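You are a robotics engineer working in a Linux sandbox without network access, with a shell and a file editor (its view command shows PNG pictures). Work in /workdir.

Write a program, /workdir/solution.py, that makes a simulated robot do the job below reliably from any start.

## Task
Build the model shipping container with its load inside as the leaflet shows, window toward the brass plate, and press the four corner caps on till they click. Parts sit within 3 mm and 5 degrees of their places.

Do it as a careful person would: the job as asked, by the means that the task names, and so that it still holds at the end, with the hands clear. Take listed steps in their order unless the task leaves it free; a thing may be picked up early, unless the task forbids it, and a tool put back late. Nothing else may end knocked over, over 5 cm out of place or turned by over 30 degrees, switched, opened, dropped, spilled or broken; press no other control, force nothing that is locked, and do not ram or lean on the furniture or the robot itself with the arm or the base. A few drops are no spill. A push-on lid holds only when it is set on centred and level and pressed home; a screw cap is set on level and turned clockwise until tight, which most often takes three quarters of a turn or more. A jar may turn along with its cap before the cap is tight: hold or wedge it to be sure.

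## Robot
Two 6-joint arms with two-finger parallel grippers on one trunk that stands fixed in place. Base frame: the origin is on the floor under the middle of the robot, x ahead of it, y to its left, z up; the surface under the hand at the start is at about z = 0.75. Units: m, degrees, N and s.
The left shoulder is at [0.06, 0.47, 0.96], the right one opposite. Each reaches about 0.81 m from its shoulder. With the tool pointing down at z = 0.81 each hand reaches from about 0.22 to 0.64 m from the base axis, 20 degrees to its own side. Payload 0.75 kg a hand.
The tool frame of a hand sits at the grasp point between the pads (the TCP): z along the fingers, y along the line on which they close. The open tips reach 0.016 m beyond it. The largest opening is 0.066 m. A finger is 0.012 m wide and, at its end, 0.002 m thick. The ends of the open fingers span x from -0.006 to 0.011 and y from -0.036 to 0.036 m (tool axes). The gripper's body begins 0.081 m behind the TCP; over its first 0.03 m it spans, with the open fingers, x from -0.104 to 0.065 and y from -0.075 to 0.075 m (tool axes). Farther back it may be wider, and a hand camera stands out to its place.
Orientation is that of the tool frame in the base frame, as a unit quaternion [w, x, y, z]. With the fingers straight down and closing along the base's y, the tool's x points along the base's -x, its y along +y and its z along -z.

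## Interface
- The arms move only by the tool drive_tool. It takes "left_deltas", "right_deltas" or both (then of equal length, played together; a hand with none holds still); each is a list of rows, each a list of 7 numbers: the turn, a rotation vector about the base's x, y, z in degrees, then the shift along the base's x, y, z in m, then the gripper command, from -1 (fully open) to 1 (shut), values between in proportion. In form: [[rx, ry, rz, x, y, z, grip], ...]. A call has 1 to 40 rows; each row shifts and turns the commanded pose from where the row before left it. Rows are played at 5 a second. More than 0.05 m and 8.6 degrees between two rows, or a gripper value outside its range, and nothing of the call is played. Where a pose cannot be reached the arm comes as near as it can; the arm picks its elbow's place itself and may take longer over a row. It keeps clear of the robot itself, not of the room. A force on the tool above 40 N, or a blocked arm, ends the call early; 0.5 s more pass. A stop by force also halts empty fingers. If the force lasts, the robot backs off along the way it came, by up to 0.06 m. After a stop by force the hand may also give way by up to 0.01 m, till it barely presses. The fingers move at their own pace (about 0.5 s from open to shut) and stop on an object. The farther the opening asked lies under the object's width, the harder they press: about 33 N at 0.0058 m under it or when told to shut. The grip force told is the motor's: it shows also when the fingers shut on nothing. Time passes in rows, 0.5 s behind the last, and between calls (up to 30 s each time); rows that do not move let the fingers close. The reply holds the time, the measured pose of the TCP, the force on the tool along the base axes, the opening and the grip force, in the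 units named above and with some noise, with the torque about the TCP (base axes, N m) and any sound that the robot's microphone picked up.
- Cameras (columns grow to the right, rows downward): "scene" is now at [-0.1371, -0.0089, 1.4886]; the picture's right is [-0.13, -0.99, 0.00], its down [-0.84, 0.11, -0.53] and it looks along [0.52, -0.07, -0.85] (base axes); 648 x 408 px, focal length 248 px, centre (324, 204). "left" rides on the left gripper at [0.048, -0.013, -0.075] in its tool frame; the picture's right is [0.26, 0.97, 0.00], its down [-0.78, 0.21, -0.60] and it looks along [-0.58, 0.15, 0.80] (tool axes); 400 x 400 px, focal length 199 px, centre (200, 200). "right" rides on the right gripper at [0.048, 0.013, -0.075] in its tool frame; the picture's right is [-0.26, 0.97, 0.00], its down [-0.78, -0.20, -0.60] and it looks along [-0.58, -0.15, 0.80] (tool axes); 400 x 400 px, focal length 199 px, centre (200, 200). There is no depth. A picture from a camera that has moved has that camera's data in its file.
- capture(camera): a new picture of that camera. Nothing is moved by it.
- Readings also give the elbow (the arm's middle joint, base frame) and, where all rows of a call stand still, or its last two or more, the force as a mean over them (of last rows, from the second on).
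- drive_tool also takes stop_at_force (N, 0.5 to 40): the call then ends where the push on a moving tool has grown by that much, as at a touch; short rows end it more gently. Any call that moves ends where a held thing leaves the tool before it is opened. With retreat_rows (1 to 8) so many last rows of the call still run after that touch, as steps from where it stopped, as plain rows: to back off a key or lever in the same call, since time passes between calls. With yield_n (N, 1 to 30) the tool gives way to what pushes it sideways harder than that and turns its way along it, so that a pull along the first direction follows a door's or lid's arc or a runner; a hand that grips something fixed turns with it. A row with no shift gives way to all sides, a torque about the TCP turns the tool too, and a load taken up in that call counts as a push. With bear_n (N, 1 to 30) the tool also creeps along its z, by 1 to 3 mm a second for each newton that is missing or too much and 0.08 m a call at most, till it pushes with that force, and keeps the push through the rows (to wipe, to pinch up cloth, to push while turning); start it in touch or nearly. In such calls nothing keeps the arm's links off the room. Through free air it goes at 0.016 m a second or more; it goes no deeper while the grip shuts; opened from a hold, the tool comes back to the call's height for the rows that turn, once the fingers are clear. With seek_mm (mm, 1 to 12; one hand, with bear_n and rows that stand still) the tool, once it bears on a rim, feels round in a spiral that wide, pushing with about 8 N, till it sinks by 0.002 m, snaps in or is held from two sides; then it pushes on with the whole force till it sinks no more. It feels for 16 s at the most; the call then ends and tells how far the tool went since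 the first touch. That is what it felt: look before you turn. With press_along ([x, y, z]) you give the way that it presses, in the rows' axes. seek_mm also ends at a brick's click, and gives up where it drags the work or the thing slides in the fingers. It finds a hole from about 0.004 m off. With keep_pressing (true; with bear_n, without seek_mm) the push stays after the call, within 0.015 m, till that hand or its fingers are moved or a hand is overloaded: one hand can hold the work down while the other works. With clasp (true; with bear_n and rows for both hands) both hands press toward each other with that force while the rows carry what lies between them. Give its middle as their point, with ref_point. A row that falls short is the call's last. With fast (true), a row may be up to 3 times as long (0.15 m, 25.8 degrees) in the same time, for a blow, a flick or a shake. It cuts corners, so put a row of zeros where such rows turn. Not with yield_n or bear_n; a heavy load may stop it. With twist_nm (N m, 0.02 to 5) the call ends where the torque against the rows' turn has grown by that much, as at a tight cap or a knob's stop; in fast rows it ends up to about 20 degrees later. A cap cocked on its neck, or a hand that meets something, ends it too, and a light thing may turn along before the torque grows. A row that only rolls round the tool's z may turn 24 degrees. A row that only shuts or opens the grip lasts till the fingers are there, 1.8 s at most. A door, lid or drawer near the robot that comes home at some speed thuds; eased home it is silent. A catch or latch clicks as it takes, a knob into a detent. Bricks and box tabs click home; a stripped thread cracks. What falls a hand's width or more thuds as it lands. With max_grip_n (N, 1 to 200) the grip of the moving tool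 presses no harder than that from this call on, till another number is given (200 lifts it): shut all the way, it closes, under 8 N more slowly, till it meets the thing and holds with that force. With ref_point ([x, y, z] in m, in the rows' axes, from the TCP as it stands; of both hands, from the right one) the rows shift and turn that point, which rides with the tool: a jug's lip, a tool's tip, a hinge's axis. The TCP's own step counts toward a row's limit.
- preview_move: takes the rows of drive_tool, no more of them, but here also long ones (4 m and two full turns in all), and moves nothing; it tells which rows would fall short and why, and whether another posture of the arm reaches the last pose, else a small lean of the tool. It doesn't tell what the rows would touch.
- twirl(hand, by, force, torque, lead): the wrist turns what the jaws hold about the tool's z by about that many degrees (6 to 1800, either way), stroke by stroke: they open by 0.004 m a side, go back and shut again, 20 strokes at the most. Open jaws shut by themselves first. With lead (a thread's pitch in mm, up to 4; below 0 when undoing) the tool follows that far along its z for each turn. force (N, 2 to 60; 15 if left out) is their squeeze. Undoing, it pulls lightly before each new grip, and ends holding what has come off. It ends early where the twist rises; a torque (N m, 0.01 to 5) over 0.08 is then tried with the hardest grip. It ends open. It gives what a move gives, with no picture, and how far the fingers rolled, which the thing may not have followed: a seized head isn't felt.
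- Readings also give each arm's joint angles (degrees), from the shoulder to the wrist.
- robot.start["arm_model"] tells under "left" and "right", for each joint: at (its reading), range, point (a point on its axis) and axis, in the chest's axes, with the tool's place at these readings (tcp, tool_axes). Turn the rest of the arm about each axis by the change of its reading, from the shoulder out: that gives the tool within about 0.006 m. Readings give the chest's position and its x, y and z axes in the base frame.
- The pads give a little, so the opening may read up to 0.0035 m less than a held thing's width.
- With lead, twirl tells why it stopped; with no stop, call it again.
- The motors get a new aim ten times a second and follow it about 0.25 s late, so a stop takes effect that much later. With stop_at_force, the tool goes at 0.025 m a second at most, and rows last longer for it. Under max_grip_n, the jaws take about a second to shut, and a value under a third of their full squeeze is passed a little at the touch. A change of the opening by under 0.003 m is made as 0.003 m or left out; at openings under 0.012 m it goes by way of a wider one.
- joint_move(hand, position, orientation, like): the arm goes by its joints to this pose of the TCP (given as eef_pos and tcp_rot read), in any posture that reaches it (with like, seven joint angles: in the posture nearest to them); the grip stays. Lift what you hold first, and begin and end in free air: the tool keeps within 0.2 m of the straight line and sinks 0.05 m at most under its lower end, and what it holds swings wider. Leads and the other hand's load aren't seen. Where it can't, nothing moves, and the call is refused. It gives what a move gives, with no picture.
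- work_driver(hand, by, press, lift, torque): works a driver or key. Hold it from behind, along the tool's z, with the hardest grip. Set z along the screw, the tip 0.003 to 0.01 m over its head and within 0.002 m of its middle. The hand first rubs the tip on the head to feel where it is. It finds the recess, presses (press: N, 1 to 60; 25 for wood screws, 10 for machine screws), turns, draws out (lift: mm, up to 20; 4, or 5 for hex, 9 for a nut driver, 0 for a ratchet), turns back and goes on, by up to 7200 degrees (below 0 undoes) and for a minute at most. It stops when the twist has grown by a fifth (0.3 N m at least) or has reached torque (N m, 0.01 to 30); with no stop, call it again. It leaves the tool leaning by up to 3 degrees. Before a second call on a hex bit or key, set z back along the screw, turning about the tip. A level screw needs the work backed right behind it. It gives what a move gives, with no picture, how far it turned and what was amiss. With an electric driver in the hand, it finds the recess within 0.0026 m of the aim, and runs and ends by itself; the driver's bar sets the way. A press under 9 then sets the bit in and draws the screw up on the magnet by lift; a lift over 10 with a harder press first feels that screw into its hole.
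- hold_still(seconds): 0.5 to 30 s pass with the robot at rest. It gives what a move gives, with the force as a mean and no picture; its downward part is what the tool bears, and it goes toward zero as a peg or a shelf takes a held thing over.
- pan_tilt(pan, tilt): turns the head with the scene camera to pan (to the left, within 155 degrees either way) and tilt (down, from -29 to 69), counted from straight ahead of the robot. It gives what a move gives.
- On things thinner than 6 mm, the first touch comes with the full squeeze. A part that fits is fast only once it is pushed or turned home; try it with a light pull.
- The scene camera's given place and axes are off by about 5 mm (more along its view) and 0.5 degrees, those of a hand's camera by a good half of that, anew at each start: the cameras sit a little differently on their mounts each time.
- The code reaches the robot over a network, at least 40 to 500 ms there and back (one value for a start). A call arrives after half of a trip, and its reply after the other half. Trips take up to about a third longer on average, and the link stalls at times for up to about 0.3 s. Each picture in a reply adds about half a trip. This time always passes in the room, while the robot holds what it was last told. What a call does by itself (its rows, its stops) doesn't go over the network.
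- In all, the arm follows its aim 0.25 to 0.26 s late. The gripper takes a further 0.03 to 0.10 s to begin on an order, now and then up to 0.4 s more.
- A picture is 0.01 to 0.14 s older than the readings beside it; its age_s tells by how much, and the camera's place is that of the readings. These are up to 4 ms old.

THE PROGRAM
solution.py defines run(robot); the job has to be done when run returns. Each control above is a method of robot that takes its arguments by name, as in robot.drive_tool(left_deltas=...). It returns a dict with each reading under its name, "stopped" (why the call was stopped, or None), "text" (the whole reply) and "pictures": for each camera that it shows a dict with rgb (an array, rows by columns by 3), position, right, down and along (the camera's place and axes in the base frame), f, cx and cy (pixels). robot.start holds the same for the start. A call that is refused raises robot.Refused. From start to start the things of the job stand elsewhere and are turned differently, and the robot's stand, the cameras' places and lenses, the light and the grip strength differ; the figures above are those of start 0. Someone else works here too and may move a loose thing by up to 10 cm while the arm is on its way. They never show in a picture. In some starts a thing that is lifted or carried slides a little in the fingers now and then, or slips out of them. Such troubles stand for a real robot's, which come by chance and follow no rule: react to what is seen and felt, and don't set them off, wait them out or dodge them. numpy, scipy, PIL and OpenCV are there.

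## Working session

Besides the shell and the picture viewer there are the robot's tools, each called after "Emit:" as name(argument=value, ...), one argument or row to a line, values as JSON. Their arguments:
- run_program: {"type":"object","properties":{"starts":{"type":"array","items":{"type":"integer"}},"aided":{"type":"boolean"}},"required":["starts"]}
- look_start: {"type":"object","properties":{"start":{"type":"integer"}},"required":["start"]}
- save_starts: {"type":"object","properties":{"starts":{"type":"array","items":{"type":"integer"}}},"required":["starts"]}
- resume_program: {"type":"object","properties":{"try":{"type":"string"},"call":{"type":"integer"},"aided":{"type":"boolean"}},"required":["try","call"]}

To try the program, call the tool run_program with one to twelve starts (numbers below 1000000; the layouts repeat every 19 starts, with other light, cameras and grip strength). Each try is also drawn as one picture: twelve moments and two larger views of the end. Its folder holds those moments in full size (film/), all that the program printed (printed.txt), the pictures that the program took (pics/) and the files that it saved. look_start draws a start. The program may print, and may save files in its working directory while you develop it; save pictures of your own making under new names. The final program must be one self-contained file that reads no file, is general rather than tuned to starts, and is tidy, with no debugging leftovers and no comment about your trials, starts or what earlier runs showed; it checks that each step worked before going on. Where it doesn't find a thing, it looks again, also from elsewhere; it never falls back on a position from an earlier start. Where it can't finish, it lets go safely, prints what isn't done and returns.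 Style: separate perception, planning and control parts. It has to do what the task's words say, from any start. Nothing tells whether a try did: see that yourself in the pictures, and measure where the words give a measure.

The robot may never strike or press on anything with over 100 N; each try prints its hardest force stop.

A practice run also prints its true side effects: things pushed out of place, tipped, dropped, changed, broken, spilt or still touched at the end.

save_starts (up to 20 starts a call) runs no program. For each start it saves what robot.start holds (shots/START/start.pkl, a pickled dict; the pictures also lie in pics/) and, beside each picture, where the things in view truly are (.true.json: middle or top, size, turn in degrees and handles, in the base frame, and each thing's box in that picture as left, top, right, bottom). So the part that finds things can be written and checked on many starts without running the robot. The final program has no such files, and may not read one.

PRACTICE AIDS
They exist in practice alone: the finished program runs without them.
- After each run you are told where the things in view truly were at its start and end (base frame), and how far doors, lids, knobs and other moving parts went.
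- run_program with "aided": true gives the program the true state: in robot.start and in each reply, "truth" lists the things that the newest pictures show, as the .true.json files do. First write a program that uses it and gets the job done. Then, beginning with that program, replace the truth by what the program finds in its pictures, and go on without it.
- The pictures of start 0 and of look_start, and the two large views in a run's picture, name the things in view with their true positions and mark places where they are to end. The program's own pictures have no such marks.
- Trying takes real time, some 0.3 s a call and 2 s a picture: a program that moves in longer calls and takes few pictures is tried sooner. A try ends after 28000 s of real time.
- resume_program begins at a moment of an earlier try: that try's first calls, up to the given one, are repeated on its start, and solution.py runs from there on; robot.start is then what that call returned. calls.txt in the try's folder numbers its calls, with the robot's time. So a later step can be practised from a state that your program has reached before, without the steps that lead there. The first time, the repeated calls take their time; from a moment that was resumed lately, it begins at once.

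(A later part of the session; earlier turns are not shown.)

```bash
cd /workdir; ls; wc -l src/*.py; cat build.sh; cat dev_tail.py
```

```text
a1.py
a2.py
a3.py
a4.py
a5.py
a6.py
a7.py
b1.py
b2.py
b3.py
b4.py
build.sh
c1.py
c2.py
c3.py
c4.py
c5.py
c6.py
c7.py
c8.py
c9.py
d1.py
d2.py
d3.py
d4.py
d5.py
d6.py
d7.py
d8.py
dev_tail.py
e20.py
e21.py
ed.py
explib.py
f1.py
f2.py
f3.py
f4.py
f5.py
fit0.py
lib.py
off.py
pics
plot.py
r1.py
rp.py
runs
shots
solution.py
src
start0
sv.py
tmp
tools.py
   119 src/00_head.py
   164 src/10_shape.py
    80 src/20_kit.py
    93 src/30_arm.py
   213 src/40_belief.py
   221 src/50_picture.py
    97 src/55_search.py
   113 src/60_sight.py
   191 src/65_find.py
   151 src/70_space.py
   154 src/75_grasp.py
   197 src/78_slide.py
   203 src/80_move.py
   206 src/85_scout.py
   215 src/90_fit.py
   103 src/95_job.py
  2520 total
#!/bin/bash
# build.sh        -> lib.py (for offline work);  build.sh dev -> solution.py with recorder;  build.sh final -> clean solution.py
cd /workdir; cat src/[0-9]*.py > lib.py
if [ "$1" = dev ]; then cat lib.py dev_tail.py > solution.py; fi
if [ "$1" = final ]; then cp lib.py solution.py; fi


# ---------------------------------------------------------------- development recorder (not in the final program)
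import os, pickle, time, sys, traceback, types
cv2.setNumThreads(1)
RESUME = None
STOP_AFTER = None
DEV = types.SimpleNamespace(calls=0, pics=0, clock=0.0, log=None, stream=None, snaps=0, job=None, draw=True)
_G = globals()


def _fmt(v):
    if isinstance(v, np.ndarray):
        return np.array2string(v, precision=3 if np.abs(v).max(initial=0) < 0.8 else 2, suppress_small=True, max_line_width=300).replace('\n', '')
    if isinstance(v, (float, np.floating)):
        return '%.3f' % v
    return str(v)


def note(*items):
    if DEV.log:
        DEV.log.write('c%d p%d t%.0f  ' % (DEV.calls, DEV.pics, DEV.clock) + ' '.join(map(_fmt, items)) + '\n'); DEV.log.flush()


_print = print
def print(*a):
    note('PRINT', *a); _print('c%d' % DEV.calls, *a)


def _named():
    out = {}
    for n, v in _G.items():
        if isinstance(v, (Kind, Shape, Fixture)) or (isinstance(v, type) and v.__module__ == Kind.__module__):
            out[n] = v
        if isinstance(v, Kind):
            for a in ('shape', 'solid', 'rack'):
                if hasattr(v, a): out[n + '.' + a] = getattr(v, a)
    return out


def dump(obj, path):
    ids = {id(v): n for n, v in _named().items()}
    class P(pickle.Pickler):
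        def persistent_id(self, o):
            if isinstance(o, Recorder): return 'ROBOT'
            return ids.get(id(o))
    with open(path, 'wb') as f: P(f).dump(obj)


def undump(path, robot=None):
    names = dict(_named(), ROBOT=robot)
    class U(pickle.Unpickler):
        def persistent_load(self, n): return names[n]
    return U(open(path, 'rb')).load()


class Recorder:
    def __init__(self, robot):
        self.robot, self.Refused, self.start = robot, robot.Refused, robot.start
    def __getattr__(self, control):
        def call(**kw):
            DEV.calls += 1
            try: r = getattr(self.robot, control)(**kw)
            except self.Refused as e:
                note('REFUSED', control, str(e)[:300]); raise
            DEV.clock = r.get('clock', DEV.clock)
            slim = {k: v for k, v in r.items() if k not in ('pictures', 'truth')}
            slim['pictures'] = {n: dict(p, rgb=cv2.imencode('.png', np.asarray(p['rgb'], np.uint8))[1]) for n, p in (r.get('pictures') or {}).items()}
            DEV.pics += len(slim['pictures'])
            if DEV.stream: pickle.dump((DEV.calls, control, kw, slim, r.get('truth')), DEV.stream); DEV.stream.flush()
            odd = [l for l in r['text'].splitlines() if not l.startswith(('left_', 'right_', 'clock', 'chest', 'head')) and control != 'capture']
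            odd = [l for l in odd if l not in DEV.__dict__.setdefault('seen', {}) or any(w in l.lower() for w in ('click', 'thud', 'sound', 'stop', 'heard'))]
            for l in odd: DEV.seen[l] = 1
            if odd or r.get('stopped'): note('REPLY', control, r.get('stopped'), ' | '.join(odd)[:400])
            return r
        return call


def overlay(pic, traces, k=2):
    im = cv2.resize((255 * (pic.rgb / 255.) ** .7).astype(np.uint8), None, fx=k, fy=k, interpolation=cv2.INTER_CUBIC)
    for t in traces:
        t.locate()
        ok = np.abs(t.offsets) < .8 if hasattr(t, 'offsets') else np.ones(len(t.points), bool)
        for (x, y), o in zip((t.pixels + .5) * k - .5, ok):
            cv2.circle(im, (int(x * 16 + .5), int(y * 16 + .5)), 14, (255, 0, 255) if o and t.fit > .45 else (255, 0, 0) if t.fit > .45 else (255, 255, 0), -1, cv2.LINE_AA, 4)
    return im


_observe, _picture = Sight.observe, Sight.picture
def picture(self, data, hand=None):
    p = _picture(self, data, hand); p.number = DEV.pics; p.drawn = {}
    return p
def observe(self, pic, things=None):
    done = _observe(self, pic, things)
    if getattr(pic, 'number', -1) == DEV.pics:
        note('  saw', pic.hand.name[0] if pic.hand else 's', ' '.join('%s%s:%.2f/%d' % (t.kind.name[:5], '*' if isinstance(t.parent, Hand) else '', tr.fit, len(tr.points)) for t, tr in done.items() if len(done) < 3 or tr.fit < .6 or t.kind is PLINTH or t.parent), len(done))
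        pic.drawn.update(done)
        if DEV.draw:
            os.makedirs('ov', exist_ok=True)
            cv2.imwrite('ov/%03d.jpg' % pic.number, overlay(pic, [tr for t, tr in pic.drawn.items() if t in self.belief.things])[..., ::-1], [1, 88])
    return done
Sight.observe, Sight.picture = observe, picture


def snapshot(job):
    os.makedirs('snap', exist_ok=True)
    dump((job, DEV.calls, DEV.pics, RANDOM.bit_generator.state), 'snap/%04d.pkl' % DEV.calls)
    note('SNAP', DEV.calls, 'cpu', time.process_time())


_fill, _near = Job.fill, Job.draw_plinth_near
def fill(self, seat):
    snapshot(self); note('=== FILL', seat.kind.name, seat.local[:3, 3])
    if STOP_AFTER is not None and sum(bool(s.part) for st in self.steps for s in st) >= STOP_AFTER: raise Trouble('dev stop')
    _fill(self, seat)
def near(self):
    snapshot(self)
    for h in self.belief.hands.values():
        note('calib', h.name, h.parent.errors[:6] / DEG, h.parent.errors[6:] / MM, 'mount', twist_between(CAMERA_MOUNT[h.name], h.camera.local) / spread(1, 1, 1, 1), 'sd', np.sqrt(np.diag(self.belief.cov)[h.camera.slot]) / spread(1, 1, 1, 1))
    _near(self)
    note('plinth at', state_of(self.scout.plinth))
Job.fill, Job.draw_plinth_near = fill, near


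def run(robot):
    DEV.log, DEV.stream = open('log.txt', 'w'), open('stream.pkl', 'wb')
    robot = Recorder(robot)
    pickle.dump((0, 'start', {}, {k: v for k, v in robot.start.items()}, None), DEV.stream)
    try:
        if RESUME:
            job, DEV.calls, DEV.pics, RANDOM.bit_generator.state = undump(RESUME, robot)
        else:
            job = Job(robot)
        DEV.job = job
        try:
            if not RESUME: job.prepare()
            elif not any(s.part for st in job.steps for s in st): job.draw_plinth_near()
            job.build()
        except Trouble as trouble:
            print(f"Giving up: {trouble}.")
        job.finish()
    except Exception:
        print(traceback.format_exc()[-1500:])
    _print('calls', DEV.calls, 'pics', DEV.pics, 'clock', DEV.clock, 'cpu %.0f' % time.process_time())
```

```bash
cd /workdir; cat src/00_head.py src/10_shape.py src/20_kit.py src/30_arm.py
```

```text
"""Builds the model shipping container of the leaflet with two arms.

The file has five parts: geometry (poses, the kit, the arms), perception (pictures, a filter that
calibrates the arms and follows every part, the search for parts), planning (free space, grasps,
paths, where to slide the plinth), control (moves, grips, insertions) and the job itself.
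Lengths are in metres and angles in radians unless a name says otherwise.
"""
import contextlib
import functools
import itertools

import cv2
import numpy as np
from scipy.linalg import block_diag
from scipy.optimize import linear_sum_assignment
from scipy.spatial import ConvexHull, cKDTree
from scipy.spatial.transform import Rotation

MM = 1e-3
DEG = np.pi / 180
X, Y, Z = np.eye(3)


class Trouble(Exception):
    """A step did not work out."""


def note(*items):
    pass


# ======================================================================================
# Geometry: poses
# ======================================================================================

def norm(v, axis=None):
    return np.linalg.norm(v, axis=axis)


def unit(v):
    return np.asarray(v, float) / max(norm(v), 1e-12)


def wrap(angle):
    return (angle + np.pi) % (2 * np.pi) - np.pi


def rot(vector):
    return cv2.Rodrigues(np.asarray(vector, float))[0]


def rot_vector(matrix):
    return Rotation.from_matrix(matrix[:3, :3]).as_rotvec()


def pose(position=(0, 0, 0), matrix=None):
    result = np.eye(4)
    result[:3, 3] = position
    if matrix is not None:
        result[:3, :3] = matrix
    return result


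def turn(vector):
    return pose(matrix=rot(vector))


def flat_pose(x, y, z, yaw):
    return pose((x, y, z), rot(Z * yaw))


def shifted(frame, shift):
    """The frame moved by a shift given in the base frame."""
    return pose(frame[:3, 3] + shift, frame[:3, :3])


def inverse(frame):
    return pose(-frame[:3, :3].T @ frame[:3, 3], frame[:3, :3].T)


def apply(frame, points):
    return points @ frame[:3, :3].T + frame[:3, 3]


def yaw_of(frame):
    return np.arctan2(frame[1, 0], frame[0, 0])


def tilt_of(frame):
    return np.arccos(np.clip(frame[2, 2], -1, 1))


def nudge(frame, twist):
    """The frame after a small turn and shift along its own axes."""
    return frame @ pose(twist[3:], rot(twist[:3]))


def twist_between(first, second):
    step = inverse(first) @ second
    return np.r_[rot_vector(step), step[:3, 3]]


def blend(first, second, share):
    return nudge(first, twist_between(first, second) * share)


def adjoint(frame):
    """Maps a twist along the frame's own axes to one in the base frame."""
    x, y, z = frame[:3, 3]
    result = np.zeros((6, 6))
    result[:3, :3] = result[3:, 3:] = frame[:3, :3]
    result[3:, :3] = np.array([[0, -z, y], [z, 0, -x], [-y, x, 0]]) @ frame[:3, :3]
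    return result


def turn_onto(source, target):
    """The shortest rotation that takes one direction to another."""
    axis = np.cross(source, target)
    return rot(unit(axis) * np.arctan2(norm(axis), np.dot(source, target)))


# ======================================================================================
# Geometry: shapes
# ======================================================================================

def block(half_x, half_y, low, high, x=0, y=0):
    """A box in millimetres."""
    return x - half_x, x + half_x, y - half_y, y + half_y, low, high, 1


def hollow(*measures):
    """A box that is cut out of what came before."""
    return block(*measures)[:6] + (0,)


class Shape:
    """A solid of boxes and upright cylinders, with points along the edges that a camera sees.

    Each row of `marks` holds a point, its edge's direction and the normals of the two faces there.
    """

    STEP = 1.5 * MM
    PIECE = 40 * MM

    def __init__(self, blocks=(), cylinders=(), holes=()):
        self.cylinders = np.array(cylinders, float).reshape(-1, 5) * MM
        self.boxes, chains = np.zeros((0, 2, 3)), []
        if len(blocks):
            grid, cells = self._cells(np.array(blocks, float))
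            self.boxes = self._boxes(grid, cells) * MM
            chains = [self._line(*crease) for crease in self._creases(grid, cells)]
        for x, y, radius, low, high in self.cylinders:
            chains += [self._ring(x, y, radius, low, -Z), self._ring(x, y, radius, high, Z)]
        for x, y, radius, z in np.array(holes, float).reshape(-1, 4) * MM:
            chains.append(self._ring(x, y, radius, z, Z if z > 0 else -Z))
        self.marks = np.vstack(chains)
        self.order = np.concatenate([np.arange(len(chain)) - len(chain) // 2 for chain in chains])
        pieces, first = [], 0
        for chain in chains:
            count = 4 if np.ptp(chain[:, 1], axis=0).any() else int(np.ceil(len(chain) * self.STEP / self.PIECE))
            pieces.append(first + np.arange(len(chain)) * count // len(chain))
            first += count
        self.pieces = np.concatenate(pieces)
        self.low, self.high = self.marks[:, 0].min(0), self.marks[:, 0].max(0)
        self.middle, self.radius = (self.low + self.high) / 2, norm(self.high - self.low) / 2
        self.corners = np.array(list(itertools.product(*zip(self.low, self.high))))

    @staticmethod
    def _cells(blocks):
        grid = [np.unique(blocks[:, 2 * a:2 * a + 2].round(5)) for a in range(3)]
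        cells = np.zeros([len(g) + 1 for g in grid], int)
        for row in blocks:
            spans = [np.searchsorted(grid[a], row[2 * a:2 * a + 2].round(5)) + 1 for a in range(3)]
            cells[tuple(slice(*span) for span in spans)] = row[6]
        return grid, cells

    @staticmethod
    def _boxes(grid, cells):
        left, boxes = cells > 0, []
        for low in np.argwhere(left):
            if left[tuple(low)]:
                high = low + 1
                for axis in (2, 1, 0):
                    step = np.eye(3, dtype=int)[axis]
                    while left[tuple(map(slice, low, high + step))].all():
                        high = high + step
                left[tuple(map(slice, low, high))] = False
                boxes.append([[grid[a][end[a] - 1] for a in range(3)] for end in (low, high)])
        return np.array(boxes)

    @staticmethod
    def _creases(grid, cells):
        """The ends of each outer edge, and the normals of its two faces."""
        for a, b, c in ((0, 1, 2), (1, 2, 0), (2, 0, 1)):
            view = cells.transpose(b, c, a)
            outward = [(np.eye(3)[b] * u, np.eye(3)[c] * v) for u in (1, -1) for v in (1, -1)]
            for i, j in np.ndindex(len(grid[b]), len(grid[c])):
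                around = view[i:i + 2, j:j + 2].reshape(4, -1)
                steps = np.diff((around.sum(0) == 1).astype(int))
                for start, end in zip(np.flatnonzero(steps > 0), np.flatnonzero(steps < 0)):
                    ends = np.zeros((2, 3))
                    ends[:, a], ends[:, b], ends[:, c] = grid[a][[start, end]], grid[b][i], grid[c][j]
                    yield (*(ends * MM), *outward[around[:, start + 1].argmax()])

    def _line(self, start, end, first, second):
        count = max(1, int(norm(end - start) / self.STEP))
        marks = np.tile([start, unit(end - start), first, second], (count, 1, 1))
        marks[:, 0] += (np.arange(count)[:, None] + 0.5) / count * (end - start)
        return marks

    def _ring(self, x, y, radius, z, face):
        angles = np.linspace(0, 2 * np.pi, max(12, int(2 * np.pi * radius / self.STEP)), endpoint=False)
        out = np.c_[np.cos(angles), np.sin(angles), 0 * angles]
        return np.stack([(x, y, z) + radius * out, np.cross(Z, out), out, 0 * out + face], 1)

    def _flank(self, cylinder, angle, spread=0.0):
        x, y, radius, low, high = cylinder
        foot = (x, y, 0) + radius * rot(Z * angle)[:, 0]
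        return self._line(foot + Z * low, foot + Z * high, *[rot(Z * (angle + d))[:, 0] for d in (-spread, spread)])

    def edges(self, eye, stride):
        """Every so many marks and their piece numbers, with the cylinders' outlines as the eye sees them."""
        keep = self.order % stride == 0
        marks, pieces = [self.marks[keep]], [self.pieces[keep]]
        for cylinder in self.cylinders:
            dx, dy = eye[:2] - cylinder[:2]
            if np.hypot(dx, dy) > 1.2 * cylinder[2]:
                for sign in (-1, 1):
                    angle = np.arctan2(dy, dx) + sign * np.arccos(cylinder[2] / np.hypot(dx, dy))
                    marks.append(self._flank(cylinder, angle)[stride // 2::stride])
                    pieces.append(np.full(len(marks[-1]), self.pieces[-1] + len(marks)))
        return np.vstack(marks), np.concatenate(pieces)

    def sketch(self, count):
        """About so many marks for any view, and which of them show only as part of the outline."""
        flanks = [self._flank(cylinder, angle, 18 * DEG)
                  for cylinder in self.cylinders for angle in np.arange(10) * 36 * DEG]
        marks = np.vstack([self.marks] + flanks)
        chosen = np.unique((np.arange(count) + 0.5) * len(marks) // count).astype(int)
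        return marks[chosen], chosen >= len(self.marks)

    def filling(self, count, depth):
        """So many points spread through the solid, at least that deep in it."""
        spread = (np.arange(1, 200 * count)[:, None] * [0.8191725, 0.6710436, 0.5497005]) % 1
        points = self.low + spread * (self.high - self.low)
        return points[self.distance(points) < -depth][:count]

    def hides(self, eye, points, margin=0.0):
        """Whether the solid, grown by the margin, lies between the eye and each point."""
        rays = points - eye
        rays[np.abs(rays) < 1e-12] = 1e-12
        least = 0.05 * MM / norm(rays, 1)[:, None]
        hidden = np.zeros(len(points), bool)
        if len(self.boxes):
            enter, leave = 0.0, 1.0
            for a in range(3):
                first = (self.boxes[:, 0, a] - margin - eye[a]) / rays[:, a:a + 1]
                second = (self.boxes[:, 1, a] + margin - eye[a]) / rays[:, a:a + 1]
                enter = np.maximum(enter, np.minimum(first, second))
                leave = np.minimum(leave, np.maximum(first, second))
            hidden |= (leave - enter > least).any(1)
        for x, y, radius, low, high in self.cylinders:
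            start = eye[:2] - (x, y)
            a, b = (rays[:, :2] ** 2).sum(1), rays[:, :2] @ start
            root = np.sqrt(np.maximum(b * b - a * (start @ start - (radius + margin - 0.02 * MM) ** 2), 0))
            first, second = (low - margin - eye[2]) / rays[:, 2], (high + margin - eye[2]) / rays[:, 2]
            enter = np.maximum(np.maximum((-b - root) / a, np.minimum(first, second)), 0)
            leave = np.minimum(np.minimum((-b + root) / a, np.maximum(first, second)), 1)
            hidden |= leave - enter > least[:, 0]
        return hidden

    def distance(self, points):
        """How far each point is from the solid; below zero inside."""
        result = np.full(len(points), np.inf)
        if len(self.boxes):
            out = np.maximum(self.boxes[:, 0] - points[:, None], points[:, None] - self.boxes[:, 1])
            result = (norm(np.maximum(out, 0), 2) + np.minimum(out.max(2), 0)).min(1)
        for x, y, radius, low, high in self.cylinders:
            side = np.hypot(points[:, 0] - x, points[:, 1] - y) - radius
            end = np.maximum(low - points[:, 2], points[:, 2] - high)
            inside = np.minimum(np.maximum(side, end), 0)
            result = np.minimum(result, np.hypot(np.maximum(side, 0), np.maximum(end, 0)) + inside)
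        return result


# ======================================================================================
# Geometry: the kit. Each origin is the middle of the thing's underside.
# ======================================================================================

TABLE = 0.75
BOARD_TOP = TABLE + 12 * MM
RACK_FLOOR = TABLE + 4 * MM
RODS = [(x, y) for x in (-113, 113) for y in (-43, 43)]
ROD_TOP = 122 * MM


class Kind:
    """One sort of thing: how many there are, their colour and shape, and how they are gripped.

    folds: in how many turns about its axis it looks alike (0 if it is round).
    cue: a colour and a height on the axis where that shows.
    tipped: by how many degrees it may lie tipped over. reversible: whether both ends are alike.
    grip: the height on the axis where the pads take it, and its width there, in millimetres.
    solid: a simpler shape to keep clear of.
    """

    def __init__(self, name, count, colour, folds, shape, grip=(0, 0), cue=None, tipped=(), reversible=False,
                 solid=None):
        self.name, self.count, self.colour, self.folds, self.shape = name, count, colour, folds, shape
        self.height, self.solid = shape.high[2], solid or shape
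        self.grip_height, self.width = np.array(grip) * MM
        self.cue = cue or (colour, self.height / 2)
        self.sketches = {count: shape.sketch(count) for count in (60, 200)}
        self.filling, self.bulk = shape.filling(24, 1 * MM), self.solid.filling(24, 1 * MM)
        self.stances = [self.resting(rot(Y * angle * DEG)) for angle in (0, *tipped)]
        ends = [np.eye(4), pose(Z * self.height, rot(Y * np.pi))][:1 + reversible]
        self.turns = np.array([end @ turn(Z * 2 * np.pi * share / (folds or 24))
                               for end in ends for share in range(folds or 24)])

    def resting(self, matrix):
        """The pose with that rotation in which the thing rests on the origin, its middle above it."""
        middle, lowest = matrix @ self.shape.middle, (self.shape.marks[:, 0] @ matrix[2]).min()
        return pose((-middle[0], -middle[1], -lowest if matrix[2, 2] < 1 else 0), matrix)


def panel(name, colour, half_length, frame=None):
    plate = block(half_length, 1.9, 0, 84)
    shape = Shape([plate, hollow(half_length - frame, 1.9, frame, 84 - frame)] if frame else [plate])
    kind = Kind(name, 1, colour, 2, shape, grip=(72, 3.8), cue=(colour, 80 * MM if frame else 50 * MM),
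                solid=Shape([plate]))
    kind.rack = Shape([block(0.8 * half_length, 2.7, 8, 20, 0, y) for y in (-5.3, 5.3)])
    return kind


PLINTH = Kind("plinth", 1, "plinth", 2, Shape(
    [block(134.6, 65.5, 0.5, 12.7), block(121.9, 51.9, 12.7, 22.7)]
    + [hollow(25.8, 25.8, 17.7, 22.7, x, 0) for x in (-64, 0, 64)]
    + [block(2.85, 2.85, 22.7, 107.4, x, y) for x, y in RODS],
    [(x, y, 2.8, 107.4, 121.5) for x, y in RODS]), cue=("plinth", 18 * MM))
ROD = Kind("rod", 4, "plinth", 4, Shape([block(2.85, 2.85, 22.7, 107.4)]), grip=(44, 5.7))
BOARD = Kind("board", 2, "wood", 2, Shape([block(150, 130, 0, 12)]))
PALLET = Kind("pallet", 3, "wood", 4, Shape([block(24.9, 24.9, 0, 16), hollow(18.85, 18.85, 11, 16)]),
              grip=(13.5, 49.8))
BIN = Kind("bin", 2, "green", 4, Shape(
    [block(18, 18, 0, 4.5), block(21.8, 21.8, 4.5, 33), hollow(18.85, 18.85, 29, 33)]),
    grip=(23, 43.6), tipped=(90, 180))
MARBLE = Kind("marble block", 1, "white", 4, Shape([block(17.8, 17.8, 0, 46)]), grip=(33, 35.6), tipped=(90,),
              reversible=True)
DRUM = Kind("drum", 1, "red", 0, Shape(cylinders=[(0, 0, 17.6, 0, 48)]), grip=(33, 35.2), tipped=(90,),
            reversible=True)
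POST = Kind("post", 4, "blue", 4, Shape(
    [block(8.85, 8.85, 0, 85), hollow(3.4, 3.4, 0, 85)]
    + [hollow(2.6, 2.25, 0, 85, 0, y) for y in (-6.75, 6.75)]
    + [hollow(2.25, 2.6, 0, 85, x, 0) for x in (-6.75, 6.75)]),
    grip=(70, 17.7), tipped=(90,), reversible=True, solid=Shape([block(8.85, 8.85, 0, 85)]))
SHORT_WALL, LONG_WALL = panel("short wall", "blue", 37.4), panel("long wall", "blue", 107.4)
DOOR, WINDOW = panel("door", "ivory", 37.4), panel("window", "sky", 107.4, frame=9)
ROOF = Kind("roof", 1, "blue", 2, Shape(
    [block(122, 52, 0, 4), block(30, 10, 4, 22)], holes=[(x, y, 3.4, 4) for x, y in RODS]),
    grip=(14, 20), cue=("yellow", 14 * MM))
CAP = Kind("cap", 4, "orange", 0, Shape(cylinders=[(0, 0, 8.35, 0, 13.5)]), grip=(8.7, 16.7), tipped=(90,))
WALLS = (SHORT_WALL, LONG_WALL, DOOR, WINDOW)
PARTS = (ROOF, LONG_WALL, WINDOW, SHORT_WALL, BIN, DRUM, POST, DOOR, MARBLE, CAP, PALLET)


# ======================================================================================
# Geometry: the arms
# ======================================================================================

SIDES = {"left": 1, "right": -1}
UPPER_ARM, FOREARM, WRIST_TO_TOOL = np.array([0.06, 0, 0.3]), 0.3, 0.2
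JOINT_RANGE = np.array([[-60, -60, 30, -150, 15, -170], [100, 67, 165, 150, 122, 170]]) * DEG
CAMERA_MOUNT = {"left": pose((0.0482, -0.0127, -0.0744), rot(np.array([-31.15, -23.95, 72.45]) * DEG)),
                "right": pose((0.0482, 0.0127, -0.0744), rot(np.array([-25.69, -33.38, 100.81]) * DEG))}
WIDEST = 66 * MM
PADS = np.array([3, 0, 10]) * MM
# Sections through a finger along the tool's z: height, span in x and thickness, in millimetres.
FINGER = np.array([(16, -2, 8.5, 2), (-10, -8, 14, 8), (-44, -15, 23, 17), (-56, -17, 31, 20), (-72, -18, 28, 20)])


def about(axis, angles):
    """Rotation matrices about one of the three axes."""
    result = np.zeros(np.shape(angles) + (3, 3))
    b, c = (axis + 1) % 3, (axis + 2) % 3
    result[..., axis, axis] = 1
    result[..., b, b] = result[..., c, c] = np.cos(angles)
    result[..., c, b] = np.sin(angles)
    result[..., b, c] = -np.sin(angles)
    return result


class Chain:
    """The links of one arm, from the shoulder to the tool."""

    def __init__(self, side):
        self.side = side
        self.shoulder = np.array([0.06, 0.47 * side, 0.96])

    def forward(self, joints):
        """The tool's pose, and a point on each joint's axis with that axis."""
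        upper = about(2, -self.side * joints[0]) @ about(1, joints[1])
        fore = upper @ about(1, joints[2] - np.pi / 2)
        bend = fore @ about(0, -self.side * joints[3]) @ about(1, joints[4])
        hand = bend @ about(0, -self.side * joints[5]) @ about(1, np.pi / 2)
        elbow = self.shoulder + upper @ UPPER_ARM
        wrist = elbow + FOREARM * fore[:, 0]
        points = np.array([self.shoulder, self.shoulder, elbow, wrist, wrist, wrist])
        axes = np.array([-self.side * Z, upper[:, 1], upper[:, 1], -self.side * fore[:, 0], bend[:, 1],
                         -self.side * bend[:, 0]])
        return pose(wrist + WRIST_TO_TOOL * hand[:, 2], hand), points, axes

    def tool(self, joints):
        return self.forward(joints)[0]

    def jacobian(self, joints):
        """How each joint turns the tool and shifts the TCP, along the base's axes."""
        tool, points, axes = self.forward(joints)
        return np.c_[axes, np.cross(axes, tool[:3, 3] - points)].T

    def fit(self, joints, tool):
        """The joint angles that agree best with two rounded readings: of the joints and of the tool's pose."""
        first, weights = self.tool(joints), np.array([1, 1, 1, 17, 17, 17])
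        error = np.r_[rot_vector(tool @ inverse(first)), (tool - first)[:3, 3]] * weights
        rows = self.jacobian(joints) * weights[:, None]
        return joints + np.linalg.solve(rows.T @ rows + np.eye(6), rows.T @ error)

    def solve(self, tools):
        """The joint angles for one or many tool poses, with the elbow up; a straight arm if too far."""
        wrist = tools[..., :3, 3] - WRIST_TO_TOOL * tools[..., :3, 2] - self.shoulder
        reach, upper, offset = norm(wrist, -1), norm(UPPER_ARM), np.arctan2(UPPER_ARM[2], UPPER_ARM[0])
        azimuth = np.arctan2(wrist[..., 1], wrist[..., 0])
        lift = np.arccos(np.clip((upper ** 2 + reach ** 2 - FOREARM ** 2) / (2 * upper * reach), -1, 1))
        fold = np.arccos(np.clip((reach ** 2 - upper ** 2 - FOREARM ** 2) / (2 * upper * FOREARM), -1, 1))
        shoulder, elbow = offset - np.arcsin(wrist[..., 2] / reach) - lift, fold + np.pi / 2 - offset
        fore = about(2, azimuth) @ about(1, shoulder + elbow - np.pi / 2)
        rest = np.swapaxes(fore, -1, -2) @ tools[..., :3, :3] @ about(1, -np.pi / 2)
        return np.stack([-self.side * azimuth, shoulder, elbow,
                         -self.side * np.arctan2(rest[..., 1, 0], -rest[..., 2, 0]),
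                         np.arccos(np.clip(rest[..., 0, 0], -1, 1)),
                         -self.side * np.arctan2(rest[..., 0, 1], rest[..., 0, 2])], -1)


def finger_corners(opening):
    """The corners of each of the two fingers, in the tool's frame."""
    corners = np.array([(x, y, z) for z, *span, thickness in FINGER for x in span for y in (0, thickness)]) * MM
    return [(corners + Y * opening / 2) * (1, sign, 1) for sign in (1, -1)]


@functools.lru_cache(maxsize=None)
def gripper_shape(opening):
    """The gripper as the other arm meets and sees it, at an opening in whole millimetres."""
    return Shape([block(9, opening / 2 + 7, -25, 16, 3), block(20, opening / 2 + 18, -70, -25, 4),
                  block(20, 75, -105, -70, 2), block(86, 28, -130, -70, -18)], [(0, 0, 42, -240, -105)])


FOREARM_SHAPE = Shape(cylinders=[(0, 0, 38, 0, 330)])
```

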